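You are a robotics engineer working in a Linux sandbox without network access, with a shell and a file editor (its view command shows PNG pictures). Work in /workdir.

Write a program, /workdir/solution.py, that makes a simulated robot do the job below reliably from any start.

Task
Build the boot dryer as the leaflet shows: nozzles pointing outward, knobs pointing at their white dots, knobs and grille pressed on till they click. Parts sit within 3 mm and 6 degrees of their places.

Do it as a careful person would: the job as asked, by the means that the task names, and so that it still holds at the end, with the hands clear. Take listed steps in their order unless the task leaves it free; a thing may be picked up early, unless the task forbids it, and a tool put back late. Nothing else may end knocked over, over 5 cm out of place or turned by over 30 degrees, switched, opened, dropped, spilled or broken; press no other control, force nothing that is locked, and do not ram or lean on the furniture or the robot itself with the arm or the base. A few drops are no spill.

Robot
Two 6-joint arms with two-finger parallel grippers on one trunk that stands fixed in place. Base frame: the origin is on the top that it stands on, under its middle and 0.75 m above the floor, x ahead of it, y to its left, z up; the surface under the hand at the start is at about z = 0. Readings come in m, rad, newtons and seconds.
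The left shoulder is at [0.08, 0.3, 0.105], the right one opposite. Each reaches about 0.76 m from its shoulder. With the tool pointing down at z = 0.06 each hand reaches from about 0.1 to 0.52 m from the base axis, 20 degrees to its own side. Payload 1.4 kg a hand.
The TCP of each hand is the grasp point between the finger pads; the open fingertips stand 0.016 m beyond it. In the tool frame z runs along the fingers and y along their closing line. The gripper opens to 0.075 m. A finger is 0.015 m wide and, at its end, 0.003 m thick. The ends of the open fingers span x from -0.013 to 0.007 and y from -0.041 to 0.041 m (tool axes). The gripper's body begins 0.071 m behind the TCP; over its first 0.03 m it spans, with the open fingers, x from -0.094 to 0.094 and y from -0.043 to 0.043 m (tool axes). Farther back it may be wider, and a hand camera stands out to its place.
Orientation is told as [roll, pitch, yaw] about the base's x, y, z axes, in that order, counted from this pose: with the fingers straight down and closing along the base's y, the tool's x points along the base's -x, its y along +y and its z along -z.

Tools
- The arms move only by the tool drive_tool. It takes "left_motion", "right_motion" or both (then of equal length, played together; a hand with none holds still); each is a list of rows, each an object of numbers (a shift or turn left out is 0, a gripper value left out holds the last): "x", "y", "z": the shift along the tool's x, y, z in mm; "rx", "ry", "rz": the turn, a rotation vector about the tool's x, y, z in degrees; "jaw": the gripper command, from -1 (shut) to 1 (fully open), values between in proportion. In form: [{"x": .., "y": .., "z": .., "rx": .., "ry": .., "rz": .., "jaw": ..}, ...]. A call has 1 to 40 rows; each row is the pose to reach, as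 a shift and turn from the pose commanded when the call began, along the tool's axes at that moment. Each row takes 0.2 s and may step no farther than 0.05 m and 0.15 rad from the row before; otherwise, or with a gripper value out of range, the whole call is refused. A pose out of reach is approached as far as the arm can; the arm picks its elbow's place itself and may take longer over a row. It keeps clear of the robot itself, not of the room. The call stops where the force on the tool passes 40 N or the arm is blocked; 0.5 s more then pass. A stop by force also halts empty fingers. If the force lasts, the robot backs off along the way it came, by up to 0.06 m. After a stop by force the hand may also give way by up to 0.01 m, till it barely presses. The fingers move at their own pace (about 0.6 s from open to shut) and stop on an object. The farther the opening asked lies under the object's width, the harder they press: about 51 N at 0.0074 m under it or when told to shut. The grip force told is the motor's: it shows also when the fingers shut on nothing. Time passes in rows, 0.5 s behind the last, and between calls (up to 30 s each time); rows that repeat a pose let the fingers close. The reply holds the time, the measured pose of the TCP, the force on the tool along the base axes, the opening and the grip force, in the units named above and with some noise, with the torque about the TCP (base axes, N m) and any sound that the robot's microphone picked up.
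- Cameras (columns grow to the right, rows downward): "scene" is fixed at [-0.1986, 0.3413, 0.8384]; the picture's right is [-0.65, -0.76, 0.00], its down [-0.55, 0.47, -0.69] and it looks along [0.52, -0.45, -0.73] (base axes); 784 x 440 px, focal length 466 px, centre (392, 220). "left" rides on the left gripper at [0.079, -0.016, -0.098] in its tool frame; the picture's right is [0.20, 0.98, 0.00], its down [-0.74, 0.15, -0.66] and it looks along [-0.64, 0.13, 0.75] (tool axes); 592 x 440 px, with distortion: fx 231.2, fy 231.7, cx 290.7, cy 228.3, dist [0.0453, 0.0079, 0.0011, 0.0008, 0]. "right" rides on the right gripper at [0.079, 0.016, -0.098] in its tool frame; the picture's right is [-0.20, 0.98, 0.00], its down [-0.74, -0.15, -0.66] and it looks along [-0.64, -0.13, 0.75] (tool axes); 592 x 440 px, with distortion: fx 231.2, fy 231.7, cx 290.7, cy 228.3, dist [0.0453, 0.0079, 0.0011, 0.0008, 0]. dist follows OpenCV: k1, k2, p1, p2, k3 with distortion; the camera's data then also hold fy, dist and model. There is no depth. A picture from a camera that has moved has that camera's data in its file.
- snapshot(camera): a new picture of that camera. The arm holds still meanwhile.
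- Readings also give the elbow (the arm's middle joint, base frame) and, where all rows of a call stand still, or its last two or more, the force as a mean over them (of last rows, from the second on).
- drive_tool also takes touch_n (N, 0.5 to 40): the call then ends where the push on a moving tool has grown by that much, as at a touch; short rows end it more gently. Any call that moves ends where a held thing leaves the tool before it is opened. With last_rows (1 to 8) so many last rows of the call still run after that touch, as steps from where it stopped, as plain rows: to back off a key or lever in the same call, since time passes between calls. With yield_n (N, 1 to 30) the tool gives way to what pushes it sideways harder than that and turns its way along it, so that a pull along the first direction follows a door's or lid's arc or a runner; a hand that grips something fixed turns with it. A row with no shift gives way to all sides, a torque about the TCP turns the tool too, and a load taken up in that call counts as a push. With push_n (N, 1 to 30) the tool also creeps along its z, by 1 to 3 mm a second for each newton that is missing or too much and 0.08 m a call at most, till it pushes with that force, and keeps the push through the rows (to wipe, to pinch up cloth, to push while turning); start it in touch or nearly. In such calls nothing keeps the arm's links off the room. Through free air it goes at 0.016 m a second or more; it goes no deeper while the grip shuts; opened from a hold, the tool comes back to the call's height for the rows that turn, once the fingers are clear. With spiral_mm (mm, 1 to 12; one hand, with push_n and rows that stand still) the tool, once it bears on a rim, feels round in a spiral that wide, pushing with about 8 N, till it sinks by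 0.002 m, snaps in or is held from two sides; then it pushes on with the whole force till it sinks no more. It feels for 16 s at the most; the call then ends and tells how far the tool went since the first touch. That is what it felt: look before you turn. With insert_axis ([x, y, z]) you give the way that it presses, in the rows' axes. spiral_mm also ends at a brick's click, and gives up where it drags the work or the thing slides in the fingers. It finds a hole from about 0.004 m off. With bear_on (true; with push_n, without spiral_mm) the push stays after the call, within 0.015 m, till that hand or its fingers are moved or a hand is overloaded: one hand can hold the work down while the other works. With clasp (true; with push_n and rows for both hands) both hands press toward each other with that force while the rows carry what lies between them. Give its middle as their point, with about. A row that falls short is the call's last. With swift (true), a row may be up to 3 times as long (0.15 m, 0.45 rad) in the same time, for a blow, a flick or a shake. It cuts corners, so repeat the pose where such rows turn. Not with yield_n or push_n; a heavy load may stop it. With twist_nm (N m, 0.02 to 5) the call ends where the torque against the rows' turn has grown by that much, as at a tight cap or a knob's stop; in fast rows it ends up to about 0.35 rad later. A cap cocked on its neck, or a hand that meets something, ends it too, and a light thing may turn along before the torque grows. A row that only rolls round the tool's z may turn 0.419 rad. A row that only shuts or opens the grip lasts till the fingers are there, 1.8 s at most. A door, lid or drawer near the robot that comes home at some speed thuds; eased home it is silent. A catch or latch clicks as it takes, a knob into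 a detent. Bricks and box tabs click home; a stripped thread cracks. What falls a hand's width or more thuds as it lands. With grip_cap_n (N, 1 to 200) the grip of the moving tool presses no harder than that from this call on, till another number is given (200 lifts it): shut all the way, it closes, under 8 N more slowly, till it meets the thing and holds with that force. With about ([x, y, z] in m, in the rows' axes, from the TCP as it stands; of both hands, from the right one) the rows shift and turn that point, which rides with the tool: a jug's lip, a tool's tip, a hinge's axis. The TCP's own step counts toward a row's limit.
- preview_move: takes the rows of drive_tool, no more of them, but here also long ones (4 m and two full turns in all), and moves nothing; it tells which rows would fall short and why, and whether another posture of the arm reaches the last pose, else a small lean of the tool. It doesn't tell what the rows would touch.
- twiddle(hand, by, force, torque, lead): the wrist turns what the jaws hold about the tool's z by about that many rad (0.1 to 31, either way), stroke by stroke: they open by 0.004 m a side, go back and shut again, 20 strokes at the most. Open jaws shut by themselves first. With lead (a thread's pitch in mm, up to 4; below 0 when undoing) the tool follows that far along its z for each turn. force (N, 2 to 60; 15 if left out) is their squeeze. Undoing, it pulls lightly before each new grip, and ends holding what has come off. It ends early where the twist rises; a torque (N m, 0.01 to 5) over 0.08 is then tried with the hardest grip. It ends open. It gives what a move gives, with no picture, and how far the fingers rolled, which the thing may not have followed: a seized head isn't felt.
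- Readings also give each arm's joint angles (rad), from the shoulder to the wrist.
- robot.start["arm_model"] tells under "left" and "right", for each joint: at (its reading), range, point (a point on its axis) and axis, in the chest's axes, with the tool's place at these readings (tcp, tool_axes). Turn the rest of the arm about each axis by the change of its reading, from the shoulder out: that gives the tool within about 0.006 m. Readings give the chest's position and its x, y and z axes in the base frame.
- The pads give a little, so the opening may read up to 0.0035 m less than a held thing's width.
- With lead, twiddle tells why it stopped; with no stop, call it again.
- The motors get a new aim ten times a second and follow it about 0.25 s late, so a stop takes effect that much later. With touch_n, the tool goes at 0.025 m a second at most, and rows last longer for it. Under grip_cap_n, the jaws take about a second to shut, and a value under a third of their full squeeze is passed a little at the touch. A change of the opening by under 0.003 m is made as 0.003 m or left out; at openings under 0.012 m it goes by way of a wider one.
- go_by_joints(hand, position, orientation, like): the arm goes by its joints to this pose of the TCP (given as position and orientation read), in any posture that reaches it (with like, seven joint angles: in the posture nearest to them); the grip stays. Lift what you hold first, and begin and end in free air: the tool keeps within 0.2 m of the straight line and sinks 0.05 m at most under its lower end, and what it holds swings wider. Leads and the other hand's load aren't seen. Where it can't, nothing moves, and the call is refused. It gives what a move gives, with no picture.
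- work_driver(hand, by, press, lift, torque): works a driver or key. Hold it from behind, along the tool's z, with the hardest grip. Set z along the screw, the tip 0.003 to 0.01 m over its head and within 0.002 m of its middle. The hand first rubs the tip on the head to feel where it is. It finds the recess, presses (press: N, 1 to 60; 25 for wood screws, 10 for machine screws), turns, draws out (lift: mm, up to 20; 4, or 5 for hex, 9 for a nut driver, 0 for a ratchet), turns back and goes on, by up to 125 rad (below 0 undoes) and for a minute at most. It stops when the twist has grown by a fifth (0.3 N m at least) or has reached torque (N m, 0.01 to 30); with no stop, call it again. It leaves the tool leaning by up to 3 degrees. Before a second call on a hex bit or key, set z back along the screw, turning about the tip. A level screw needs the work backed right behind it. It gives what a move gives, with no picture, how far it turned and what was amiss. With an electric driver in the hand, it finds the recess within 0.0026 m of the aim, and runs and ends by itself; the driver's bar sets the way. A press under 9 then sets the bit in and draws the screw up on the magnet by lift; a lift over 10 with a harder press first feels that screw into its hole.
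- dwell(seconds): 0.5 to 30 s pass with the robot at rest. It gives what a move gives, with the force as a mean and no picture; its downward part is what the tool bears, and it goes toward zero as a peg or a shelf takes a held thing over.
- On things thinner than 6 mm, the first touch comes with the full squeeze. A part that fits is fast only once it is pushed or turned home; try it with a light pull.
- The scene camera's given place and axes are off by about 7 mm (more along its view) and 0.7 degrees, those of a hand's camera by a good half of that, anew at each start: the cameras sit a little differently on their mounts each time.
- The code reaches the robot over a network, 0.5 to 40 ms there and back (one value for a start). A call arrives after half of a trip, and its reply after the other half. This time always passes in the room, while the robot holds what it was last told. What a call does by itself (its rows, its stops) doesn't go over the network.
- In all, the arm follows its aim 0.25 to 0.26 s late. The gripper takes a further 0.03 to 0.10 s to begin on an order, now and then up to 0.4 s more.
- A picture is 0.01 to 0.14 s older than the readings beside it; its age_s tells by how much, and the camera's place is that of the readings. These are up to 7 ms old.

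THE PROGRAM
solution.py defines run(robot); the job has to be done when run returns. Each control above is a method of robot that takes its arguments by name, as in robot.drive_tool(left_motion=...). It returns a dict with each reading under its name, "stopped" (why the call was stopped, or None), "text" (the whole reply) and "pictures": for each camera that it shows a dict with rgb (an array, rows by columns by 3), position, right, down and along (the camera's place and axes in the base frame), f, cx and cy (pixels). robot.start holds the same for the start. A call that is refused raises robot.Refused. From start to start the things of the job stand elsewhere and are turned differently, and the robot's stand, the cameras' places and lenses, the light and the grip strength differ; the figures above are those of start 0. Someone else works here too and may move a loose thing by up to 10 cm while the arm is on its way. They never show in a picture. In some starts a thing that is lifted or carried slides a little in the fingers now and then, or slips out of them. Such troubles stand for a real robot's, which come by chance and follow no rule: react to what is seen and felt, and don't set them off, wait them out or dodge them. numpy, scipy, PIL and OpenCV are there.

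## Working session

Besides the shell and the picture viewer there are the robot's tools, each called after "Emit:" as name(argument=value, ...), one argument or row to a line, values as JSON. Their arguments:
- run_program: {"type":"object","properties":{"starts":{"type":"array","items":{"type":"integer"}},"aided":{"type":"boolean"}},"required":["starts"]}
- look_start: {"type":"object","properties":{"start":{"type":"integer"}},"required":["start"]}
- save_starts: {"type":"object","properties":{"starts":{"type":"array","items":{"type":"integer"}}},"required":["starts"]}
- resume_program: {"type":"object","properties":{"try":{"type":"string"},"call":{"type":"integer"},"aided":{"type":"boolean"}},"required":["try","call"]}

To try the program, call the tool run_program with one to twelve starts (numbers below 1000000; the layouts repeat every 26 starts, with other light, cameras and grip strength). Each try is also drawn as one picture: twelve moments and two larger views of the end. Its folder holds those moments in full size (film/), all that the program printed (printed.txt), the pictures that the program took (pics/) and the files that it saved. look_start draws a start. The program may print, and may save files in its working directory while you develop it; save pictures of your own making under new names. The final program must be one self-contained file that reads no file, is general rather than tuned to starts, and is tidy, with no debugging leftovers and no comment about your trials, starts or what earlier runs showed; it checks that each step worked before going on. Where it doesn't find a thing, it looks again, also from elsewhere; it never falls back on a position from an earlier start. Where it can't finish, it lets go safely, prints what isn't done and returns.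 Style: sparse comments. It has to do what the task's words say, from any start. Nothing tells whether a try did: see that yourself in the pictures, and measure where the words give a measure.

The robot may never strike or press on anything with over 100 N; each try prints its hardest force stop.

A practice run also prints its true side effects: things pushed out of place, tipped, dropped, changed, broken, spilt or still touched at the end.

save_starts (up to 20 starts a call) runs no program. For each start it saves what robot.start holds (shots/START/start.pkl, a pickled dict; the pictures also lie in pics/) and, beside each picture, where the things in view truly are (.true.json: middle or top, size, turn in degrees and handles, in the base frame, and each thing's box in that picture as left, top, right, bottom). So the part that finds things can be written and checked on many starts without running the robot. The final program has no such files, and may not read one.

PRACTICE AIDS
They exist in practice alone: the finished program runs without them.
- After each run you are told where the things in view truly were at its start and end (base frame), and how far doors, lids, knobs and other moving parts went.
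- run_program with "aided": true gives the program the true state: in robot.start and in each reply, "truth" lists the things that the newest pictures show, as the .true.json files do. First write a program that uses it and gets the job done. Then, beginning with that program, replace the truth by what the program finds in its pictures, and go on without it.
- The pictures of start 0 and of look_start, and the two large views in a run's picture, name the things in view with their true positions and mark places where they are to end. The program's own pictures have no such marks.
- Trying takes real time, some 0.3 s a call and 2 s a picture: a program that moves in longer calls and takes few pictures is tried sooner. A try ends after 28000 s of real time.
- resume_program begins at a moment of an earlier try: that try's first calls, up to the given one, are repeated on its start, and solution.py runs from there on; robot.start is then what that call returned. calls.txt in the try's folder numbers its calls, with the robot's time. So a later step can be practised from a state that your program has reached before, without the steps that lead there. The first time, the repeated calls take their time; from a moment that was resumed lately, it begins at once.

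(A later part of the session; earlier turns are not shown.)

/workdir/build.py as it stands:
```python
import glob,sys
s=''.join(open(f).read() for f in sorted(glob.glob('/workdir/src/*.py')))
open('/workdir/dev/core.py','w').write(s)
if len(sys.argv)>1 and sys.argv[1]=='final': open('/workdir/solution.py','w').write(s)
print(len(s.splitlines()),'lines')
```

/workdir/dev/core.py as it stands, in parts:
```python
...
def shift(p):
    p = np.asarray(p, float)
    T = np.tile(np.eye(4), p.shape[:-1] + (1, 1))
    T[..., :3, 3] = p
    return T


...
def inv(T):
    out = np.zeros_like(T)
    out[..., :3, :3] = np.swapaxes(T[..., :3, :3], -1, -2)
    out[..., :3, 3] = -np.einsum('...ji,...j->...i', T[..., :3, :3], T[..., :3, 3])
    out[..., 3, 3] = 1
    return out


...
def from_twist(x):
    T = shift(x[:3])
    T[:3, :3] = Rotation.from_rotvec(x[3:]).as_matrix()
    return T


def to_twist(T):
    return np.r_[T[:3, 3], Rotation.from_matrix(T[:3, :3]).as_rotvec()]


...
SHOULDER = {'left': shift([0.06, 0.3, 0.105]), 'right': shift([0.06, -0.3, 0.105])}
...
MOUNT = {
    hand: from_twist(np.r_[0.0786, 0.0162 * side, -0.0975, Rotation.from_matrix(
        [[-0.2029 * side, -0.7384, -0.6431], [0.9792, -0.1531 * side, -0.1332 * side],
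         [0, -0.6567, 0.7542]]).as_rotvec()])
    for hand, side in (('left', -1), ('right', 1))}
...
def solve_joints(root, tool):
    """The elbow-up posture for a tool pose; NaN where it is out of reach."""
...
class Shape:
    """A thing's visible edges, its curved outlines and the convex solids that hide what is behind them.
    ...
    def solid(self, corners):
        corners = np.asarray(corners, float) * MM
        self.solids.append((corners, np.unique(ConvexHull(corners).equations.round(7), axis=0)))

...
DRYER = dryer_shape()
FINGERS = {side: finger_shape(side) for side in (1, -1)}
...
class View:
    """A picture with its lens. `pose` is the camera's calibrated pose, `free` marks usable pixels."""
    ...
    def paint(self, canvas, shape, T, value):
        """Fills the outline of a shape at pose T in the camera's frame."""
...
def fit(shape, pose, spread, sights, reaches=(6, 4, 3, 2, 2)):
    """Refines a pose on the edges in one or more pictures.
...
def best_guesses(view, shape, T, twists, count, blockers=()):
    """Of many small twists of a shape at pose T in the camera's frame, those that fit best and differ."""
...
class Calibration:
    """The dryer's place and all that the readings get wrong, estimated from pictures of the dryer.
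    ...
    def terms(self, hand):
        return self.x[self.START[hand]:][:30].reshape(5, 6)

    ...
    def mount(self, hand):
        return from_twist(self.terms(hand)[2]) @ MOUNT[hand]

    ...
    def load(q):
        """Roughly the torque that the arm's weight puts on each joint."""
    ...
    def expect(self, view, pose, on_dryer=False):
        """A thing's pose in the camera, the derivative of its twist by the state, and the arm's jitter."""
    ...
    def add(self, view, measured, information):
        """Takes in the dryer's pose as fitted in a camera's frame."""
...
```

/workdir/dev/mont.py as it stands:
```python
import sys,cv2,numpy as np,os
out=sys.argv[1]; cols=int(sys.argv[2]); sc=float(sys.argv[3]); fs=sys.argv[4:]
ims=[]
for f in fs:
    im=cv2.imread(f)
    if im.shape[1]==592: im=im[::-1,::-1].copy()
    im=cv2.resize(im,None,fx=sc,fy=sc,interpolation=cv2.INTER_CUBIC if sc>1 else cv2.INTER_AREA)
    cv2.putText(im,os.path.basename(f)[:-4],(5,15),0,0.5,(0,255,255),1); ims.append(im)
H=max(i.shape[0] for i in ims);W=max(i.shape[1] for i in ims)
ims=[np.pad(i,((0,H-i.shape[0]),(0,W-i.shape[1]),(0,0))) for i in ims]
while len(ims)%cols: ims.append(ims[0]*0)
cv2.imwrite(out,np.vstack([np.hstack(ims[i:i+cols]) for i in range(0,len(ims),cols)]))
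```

View /workdir/v/m.png

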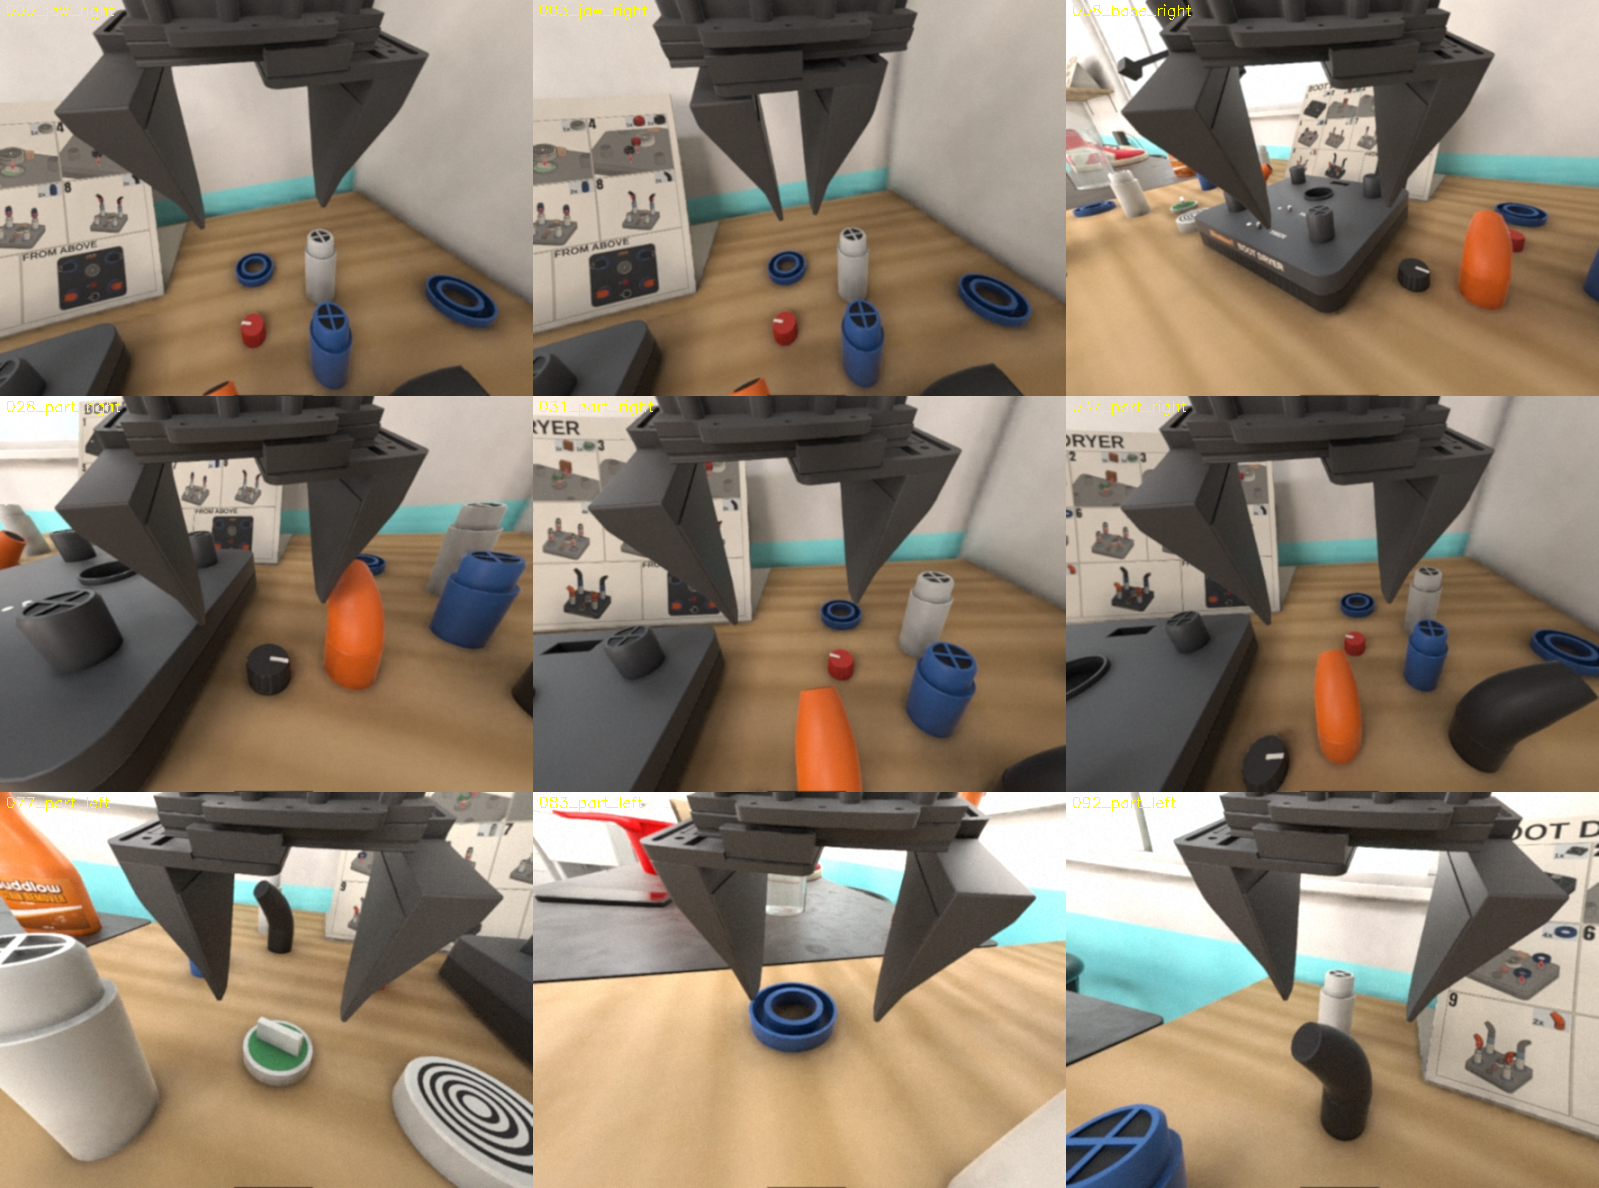

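```bash
cd /workdir && python3 build.py && cat > dev/t1.py <<'EOF'
import sys; sys.path.insert(0,'/workdir/dev')
from core import *
import pickle,time
log=pickle.load(open('/workdir/runs/007_start1/log.pkl','rb'))
print(log[0][2].keys(), log[0][2]['pictures']['right'].keys())
BODY=Shape(); BODY.solid(list(itertools.product((13,-94),(62,-62),(-69,-110))))
def mk(h,r,gap=0.075):
    v=View(h,r['pictures'][h]); v.q=solve_joints(SHOULDER[h],v.read@inv(MOUNT[h])); v.way=np.zeros(6); v.gap=gap; return v
def mask(v,cal,grow):
    c=np.zeros_like(v.free); T=inv(cal.mount(v.camera))
    v.paint(c,BODY,T,1)
    for s in (1,-1): v.paint(c,FINGERS[s],T@shift([0,s*v.gap/2,0]),1)
    v.free=1-cv2.dilate(c,np.ones((2*grow+1,)*2,np.uint8))
cal=Calibration(); cal.x[:3]=[0.334+0.01,-0.008-0.01,0.02]; cal.prior=(cal.x.copy(),cal.cov.copy())
rng=np.random.default_rng(0)
for i,(tag,h,r) in enumerate(log):
    if tag!='base': continue
    t0=time.time()
    v=mk(h,r); mask(v,cal,8)
    T,J,jit=cal.expect(v,cal.dryer,True); S=J@cal.cov@J.T+jit
    sd=np.sqrt(np.diag(S))
    tw=rng.multivariate_normal(np.zeros(6),S*1.5,3000); tw[0]=0
    gs=best_guesses(v,DRYER,T,tw,4)
    fits=[fit(DRYER,T@from_twist(g),S*2,[(v,np.eye(4),())],(10,8,6,4,3,2,2)) for g in gs]
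    f=max(fits,key=lambda f:f.hits)
    e=to_twist(inv(T)@f.pose)
    print(i,h,'sd',(sd*1000).round(1),'err',(e*1000).round(1),'share',[round(f.share,2) for f in fits],f.count,round(time.time()-t0,2))
    cal.add(v,f.pose,f.information)
print(cal.x[:3]); print((cal.terms('left')*1000).round(1)); print((cal.terms('right')*1000).round(1))
pickle.dump(cal.x,open('/workdir/d1/calx.pkl','wb'))
ims=[]
for i,gap in ((0,0.075),(3,0.01875),(49,0.075),(51,0.0375)):
    tag,h,r=log[i]; v=mk(h,r,gap); mask(v,cal,0)
    im=cv2.resize(v.rgb[...,::-1],None,fx=2,fy=2,interpolation=cv2.INTER_CUBIC); m=cv2.resize(1-v.free,None,fx=2,fy=2)
    cv2.drawContours(im,cv2.findContours(m,cv2.RETR_LIST,cv2.CHAIN_APPROX_NONE)[0],-1,(0,255,0),1)
    ims.append(im[::-1,::-1][:600,50:1050])
cv2.imwrite('/workdir/v/a.png',np.vstack([np.hstack(ims[:2]),np.hstack(ims[2:])]))
EOF
python3 dev/t1.py
```

```text
774 lines
dict_keys(['stopped', 'text', 'taken', 'truth', 'pictures']) dict_keys(['position', 'right', 'down', 'along', 'f', 'cx', 'cy', 'fy', 'dist', 'model', 'age_s', 'rgb'])
6 right sd [102.5 103.6  23.9  72.2  50.6 305.4] err [  8.8   3.7 -13.3 -60.7 -10.4  42.9] share [np.float64(0.21), np.float64(0.2), np.float64(0.19), np.float64(0.17)] 469 0.28
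7 right sd [ 8.6  8.3  8.8 17.5 32.4 10.2] err [-19.2  14.3  29.9  76.2 -16.5 -16.8] share [np.float64(0.57), np.float64(0.57), np.float64(0.25), np.float64(0.57)] 530 0.22
8 right sd [2.3 1.4 2.2 6.9 4.9 2.7] err [ -6.   -2.7 -15.8 -25.   18.9  -3. ] share [np.float64(0.16), np.float64(0.49), np.float64(0.15), np.float64(0.18)] 431 0.18
9 right sd [1.8 1.6 1.3 3.9 4.6 3. ] err [ -1.6   4.9   8.1   6.1 -15.4  -8. ] share [np.float64(0.23), np.float64(0.17), np.float64(0.14), np.float64(0.15)] 371 0.22
10 right sd [0.7 0.7 0.6 3.3 2.6 2.4] err [-2.9  2.7  1.2 12.8  2.9  5.4] share [np.float64(0.24), np.float64(0.19), np.float64(0.19), np.float64(0.19)] 479 0.21
11 right sd [0.7 0.7 0.6 3.1 2.4 2.3] err [-3.3  3.   3.1  8.9 -0.7 -1. ] share [np.float64(0.32), np.float64(0.25), np.float64(0.25), np.float64(0.25)] 530 0.23
12 right sd [0.7 0.6 0.6 2.5 2.4 2. ] err [-2.8 -2.5 -1.3  4.8 19.5 -5.6] share [np.float64(0.5), np.float64(0.45), np.float64(0.47), np.float64(0.47)] 486 0.21
13 right sd [0.8 0.7 0.7 2.7 2.7 2.2] err [-6.9 -1.6  0.4 -3.7  8.2  3.1] share [np.float64(0.41), np.float64(0.29), np.float64(0.27), np.float64(0.29)] 384 0.19
14 right sd [0.7 0.6 0.6 2.3 2.1 1.8] err [-1.2 -3.6 -1.5 -6.5  4.9 -7.7] share [np.float64(0.61), np.float64(0.59), np.float64(0.59), np.float64(0.59)] 456 0.2
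15 right sd [0.8 0.7 0.6 2.7 2.5 1.8] err [  4.4  -5.2  -2.8 -17.  -13.6  -2.4] share [np.float64(0.57), np.float64(0.56), np.float64(0.56), np.float64(0.56)] 503 0.19
16 right sd [0.6 0.6 0.4 2.2 2.1 1.9] err [-1.4  3.4  0.3  6.4  1.7  3.3] share [np.float64(0.26), np.float64(0.23), np.float64(0.23), np.float64(0.23)] 458 0.19
17 right sd [0.6 0.6 0.6 2.8 2.4 1.8] err [ 2.9  0.6 -1.4 -8.4 -3.9 -2.9] share [np.float64(0.55), np.float64(0.54), np.float64(0.54), np.float64(0.54)] 425 0.18
18 right sd [0.8 0.7 0.7 2.1 2.4 2. ] err [-1.  -1.9 -3.2 -8.7  6.8 -0.4] share [np.float64(0.63), np.float64(0.64), np.float64(0.64), np.float64(0.64)] 573 0.22
19 right sd [0.6 0.5 0.5 1.9 1.8 1.7] err [-1.5 -0.7  1.8  4.7  3.9 -2.1] share [np.float64(0.52), np.float64(0.45), np.float64(0.45), np.float64(0.45)] 491 0.19
20 right sd [0.5 0.5 0.5 2.  1.9 1.7] err [ 2.3 -1.  -0.  -3.8 -3.3 -4. ] share [np.float64(0.63), np.float64(0.63), np.float64(0.63), np.float64(0.63)] 379 0.18
21 right sd [0.5 0.5 0.5 2.1 2.  1.7] err [-0.8  0.3  1.3  7.2  5.5 -2.6] share [np.float64(0.47), np.float64(0.44), np.float64(0.44), np.float64(0.44)] 412 0.18
22 right sd [0.6 0.5 0.5 1.9 1.8 1.7] err [ 0.5 -2.  -1.3 -6.6 -0.9 -0.9] share [np.float64(0.49), np.float64(0.49), np.float64(0.49), np.float64(0.49)] 447 0.19
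23 right sd [0.5 0.5 0.4 1.7 1.7 1.6] err [-1.2  0.8  0.7  1.4  1.4  0.5] share [np.float64(0.55), np.float64(0.55), np.float64(0.55), np.float64(0.55)] 465 0.19
24 right sd [0.5 0.5 0.4 1.8 1.9 1.6] err [-2.4  2.   2.8  6.5  2.   3.3] share [np.float64(0.48), np.float64(0.49), np.float64(0.49), np.float64(0.49)] 411 0.18
25 right sd [0.5 0.4 0.4 1.7 1.7 1.6] err [-0.  -0.2  0.4 -1.7 -2.  -3.4] share [np.float64(0.64), np.float64(0.63), np.float64(0.63), np.float64(0.63)] 463 0.2
26 right sd [0.5 0.5 0.5 1.9 1.9 1.6] err [ 0.7 -1.2  0.5  3.6  1.7 -7.9] share [np.float64(0.5), np.float64(0.47), np.float64(0.47), np.float64(0.47)] 485 0.2
27 right sd [0.5 0.5 0.5 1.8 1.7 1.6] err [ 2.  -2.2  0.3 -2.5 -2.6 -5.5] share [np.float64(0.42), np.float64(0.42), np.float64(0.42), np.float64(0.42)] 510 0.2
55 left sd [35.3 29.3 29.1 46.6 72.8 71.2] err [ -8.4  -2.3  13.8 -16.4 -58.1  18.3] share [np.float64(0.56), np.float64(0.56), np.float64(0.56), np.float64(0.56)] 474 0.2
56 left sd [ 3.9  3.9  2.9  9.2 12.5  5.8] err [-0.5 -2.4 -2.  -0.5  4.1  3.6] share [np.float64(0.52), np.float64(0.51), np.float64(0.52), np.float64(0.51)] 366 0.18
57 left sd [3.4 3.  2.4 7.9 7.  2.7] err [ 1.8 -4.   1.7 -1.8 -4.8  1. ] share [np.float64(0.56), np.float64(0.57), np.float64(0.56), np.float64(0.56)] 373 0.2
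58 left sd [1.7 1.4 1.8 6.3 4.4 2.6] err [ 2.2 -2.2  1.6 -0.3 -2.4  1.7] share [np.float64(0.53), np.float64(0.53), np.float64(0.53), np.float64(0.54)] 489 0.21
59 left sd [0.6 0.7 0.6 2.3 2.3 1.9] err [ 0.8  0.2  0.1 -3.6  2.9  4.6] share [np.float64(0.53), np.float64(0.53), np.float64(0.53), np.float64(0.53)] 456 0.21
60 left sd [0.9 0.7 0.6 3.  2.2 1.9] err [-1.1 -1.3  0.8 -2.4  0.  -1.9] share [np.float64(0.53), np.float64(0.53), np.float64(0.53), np.float64(0.53)] 550 0.22
61 left sd [0.6 0.7 0.6 2.8 2.2 1.8] err [ 1.4  1.8 -0.3  4.1 -0.3  5.4] share [np.float64(0.53), np.float64(0.53), np.float64(0.53), np.float64(0.53)] 455 0.22
62 left sd [0.7 0.6 0.6 2.5 2.6 1.8] err [ 0.2  0.9  0.4 -2.1  3.3  2.6] share [np.float64(0.59), np.float64(0.59), np.float64(0.59), np.float64(0.59)] 400 0.19
63 left sd [0.7 0.5 0.5 2.  2.1 1.7] err [ 0.6  0.7  0.5 -1.6 -1.5  4.1] share [np.float64(0.58), np.float64(0.57), np.float64(0.57), np.float64(0.57)] 391 0.21
64 left sd [0.6 0.6 0.6 1.9 2.2 1.7] err [ 0.2 -0.9  0.6 -1.8 -1.7 -1.1] share [np.float64(0.5), np.float64(0.51), np.float64(0.51), np.float64(0.51)] 440 0.2
65 left sd [0.6 0.5 0.5 2.  2.  1.7] err [-0.2 -0.4 -0.  -0.5 -1.9 -1.1] share [np.float64(0.56), np.float64(0.57), np.float64(0.57), np.float64(0.57)] 496 0.2
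66 left sd [0.5 0.5 0.5 1.8 1.8 1.6] err [ 0.7  1.1 -0.5  1.1 -0.2  2.4] share [np.float64(0.56), np.float64(0.56), np.float64(0.56), np.float64(0.56)] 410 0.19
67 left sd [0.6 0.5 0.5 2.  2.  1.7] err [ 0.2  0.   0.2 -0.1 -2.3 -1.2] share [np.float64(0.59), np.float64(0.6), np.float64(0.6), np.float64(0.6)] 456 0.2
68 left sd [0.5 0.5 0.5 2.  2.1 1.6] err [-0.  -0.1  0.2 -0.1 -0.2 -0.4] share [np.float64(0.58), np.float64(0.58), np.float64(0.58), np.float64(0.58)] 467 0.21
69 left sd [0.6 0.5 0.5 1.9 1.8 1.6] err [ 0.8 -0.4  0.4 -4.2 -0.7  1.7] share [np.float64(0.52), np.float64(0.51), np.float64(0.51), np.float64(0.51)] 424 0.2
70 left sd [0.6 0.6 0.5 1.9 1.9 1.7] err [ 2.4  1.9 -0.4  2.7 -3.6  5. ] share [np.float64(0.53), np.float64(0.53), np.float64(0.53), np.float64(0.53)] 585 0.24
71 left sd [0.5 0.4 0.4 1.7 1.8 1.6] err [-0.4  0.2 -0.3  1.4  0.4 -0.6] share [np.float64(0.5), np.float64(0.5), np.float64(0.5), np.float64(0.5)] 441 0.2
72 left sd [0.5 0.4 0.5 1.7 1.7 1.6] err [ 0.3  0.1  0.4 -1.2 -0.7  0.8] share [np.float64(0.61), np.float64(0.62), np.float64(0.62), np.float64(0.62)] 425 0.23
73 left sd [0.5 0.5 0.4 1.8 1.7 1.6] err [ 0.5  0.2  0.1  0.8 -1.5  0. ] share [np.float64(0.56), np.float64(0.56), np.float64(0.56), np.float64(0.56)] 438 0.22
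74 left sd [0.5 0.5 0.5 2.2 1.9 1.7] err [-0.2 -0.1 -0.1 -0.7 -1.2 -1.3] share [np.float64(0.58), np.float64(0.58), np.float64(0.58), np.float64(0.58)] 481 0.22
75 left sd [0.5 0.5 0.5 1.8 1.8 1.6] err [-0.5  0.6 -0.6  0.   3.5 -1.7] share [np.float64(0.58), np.float64(0.58), np.float64(0.58), np.float64(0.58)] 375 0.22
76 left sd [0.5 0.5 0.4 2.1 2.1 1.6] err [-1.   0.2 -0.2  3.4  1.5 -3.4] share [np.float64(0.54), np.float64(0.53), np.float64(0.53), np.float64(0.53)] 372 0.19
[ 0.32681463 -0.00550976  0.01305496]
[[  6.6  -0.7  -1.9  -5.7  -5.4   0.9]
 [  6.2 -12.2  14.4  55.3   1.  -10.1]
 [ -1.7   5.8   3.9  -2.6  -1.8  -0.8]
 [  0.    1.2  -0.    4.8 -15.1   0. ]
 [  0.    0.    0.    0.    0.    0. ]]
[[ -6.3   0.6  -0.6 -45.7  71.6   5.1]
 [ 36.4 -57.7 -42.4   0.5  43.3  48.2]
 [  4.   -8.5  -5.7  13.1   3.9   1.9]
 [  0.   -2.2   6.3 -13.7  25.8   0. ]
 [  0.    0.    0.    0.    0.    0. ]]
```

View /workdir/v/a.png

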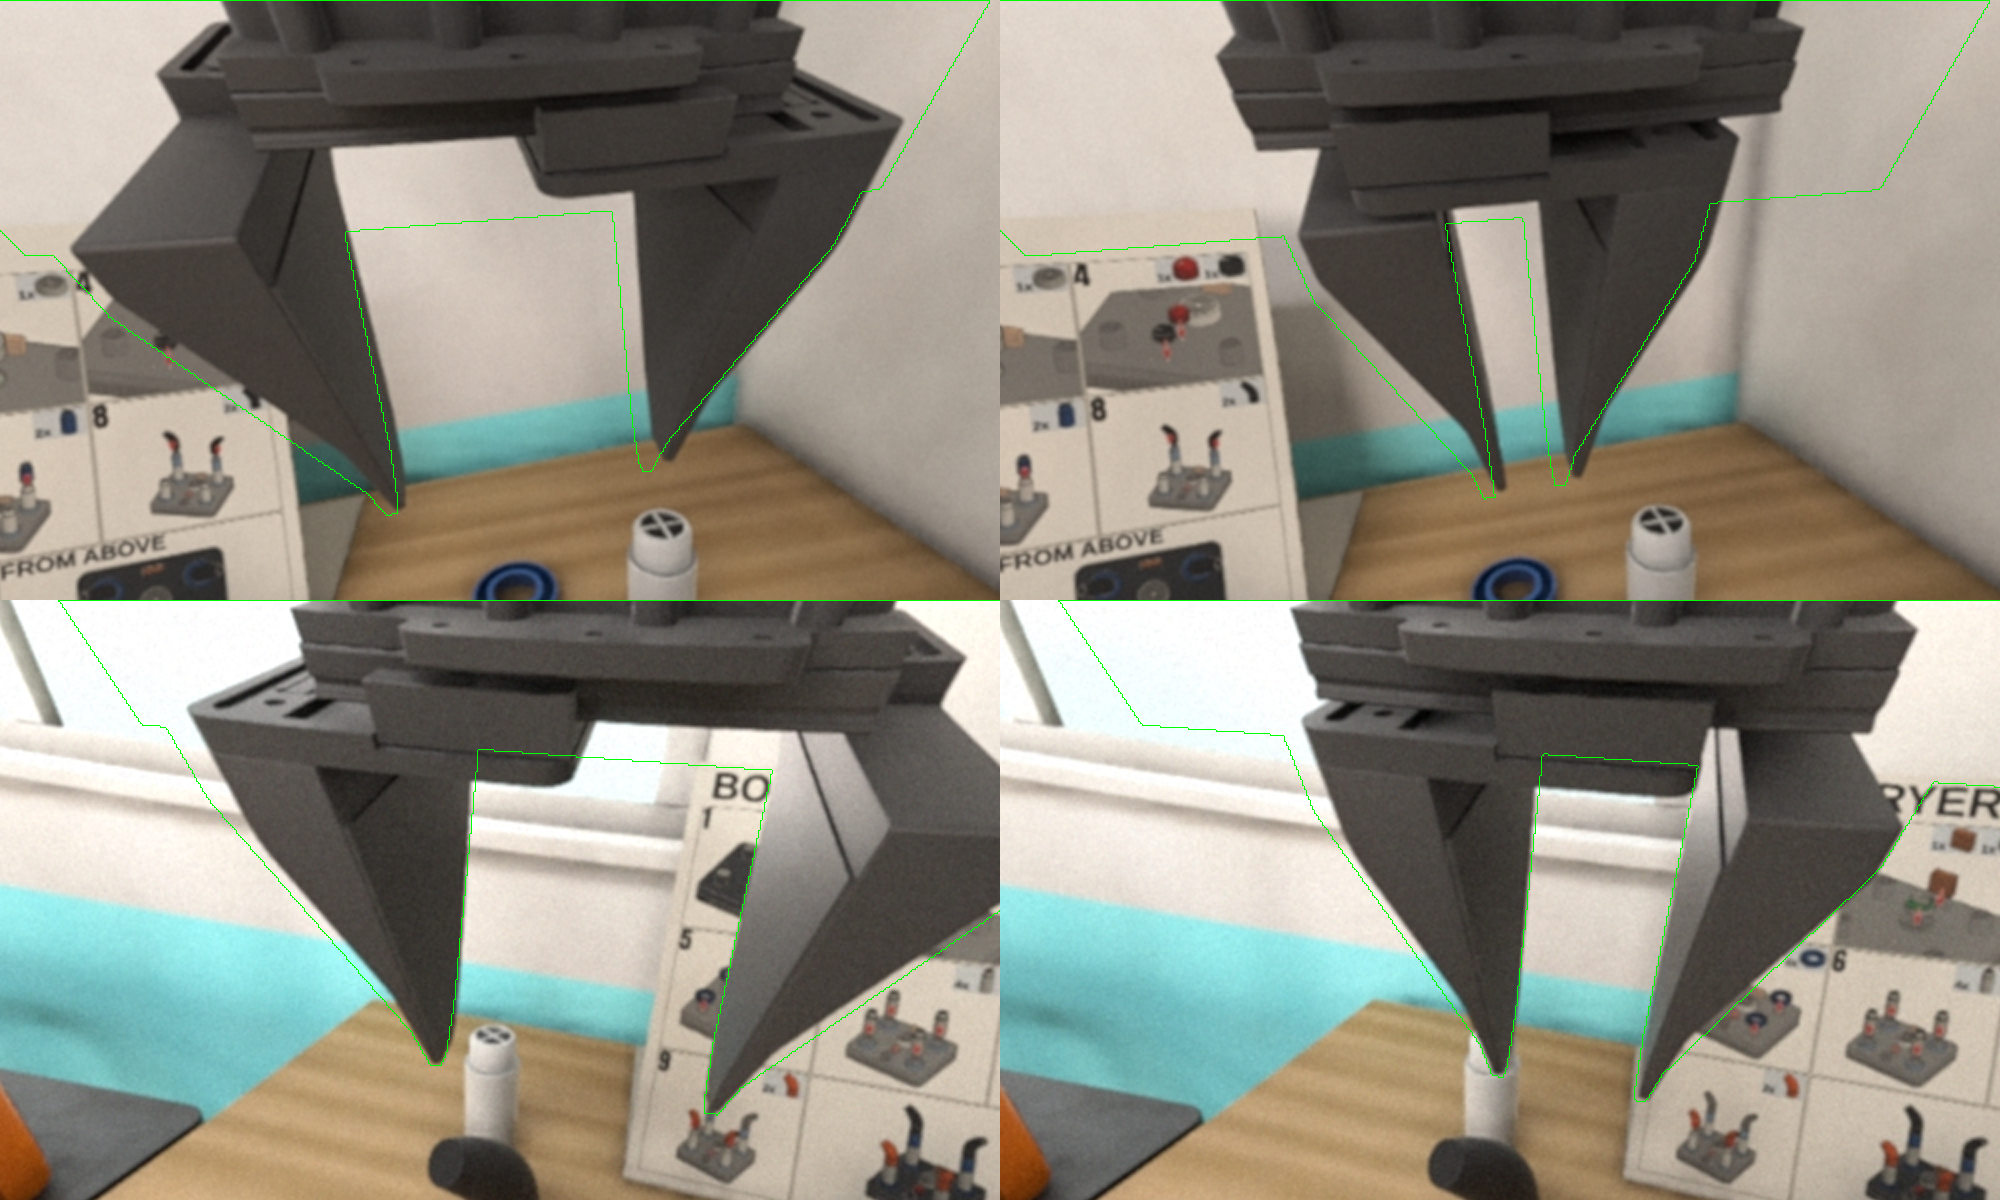

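```bash
cd /workdir && python3 dev/mont.py v/m.png 4 0.62 $(for i in 2 3 4 5 6 8 9 10 11 12 13 14 15 16 17 18 19 20 21 22 23 24 25 1; do echo shots/$i/pics/000_scene.png; done)
```

```text
(no output)
```

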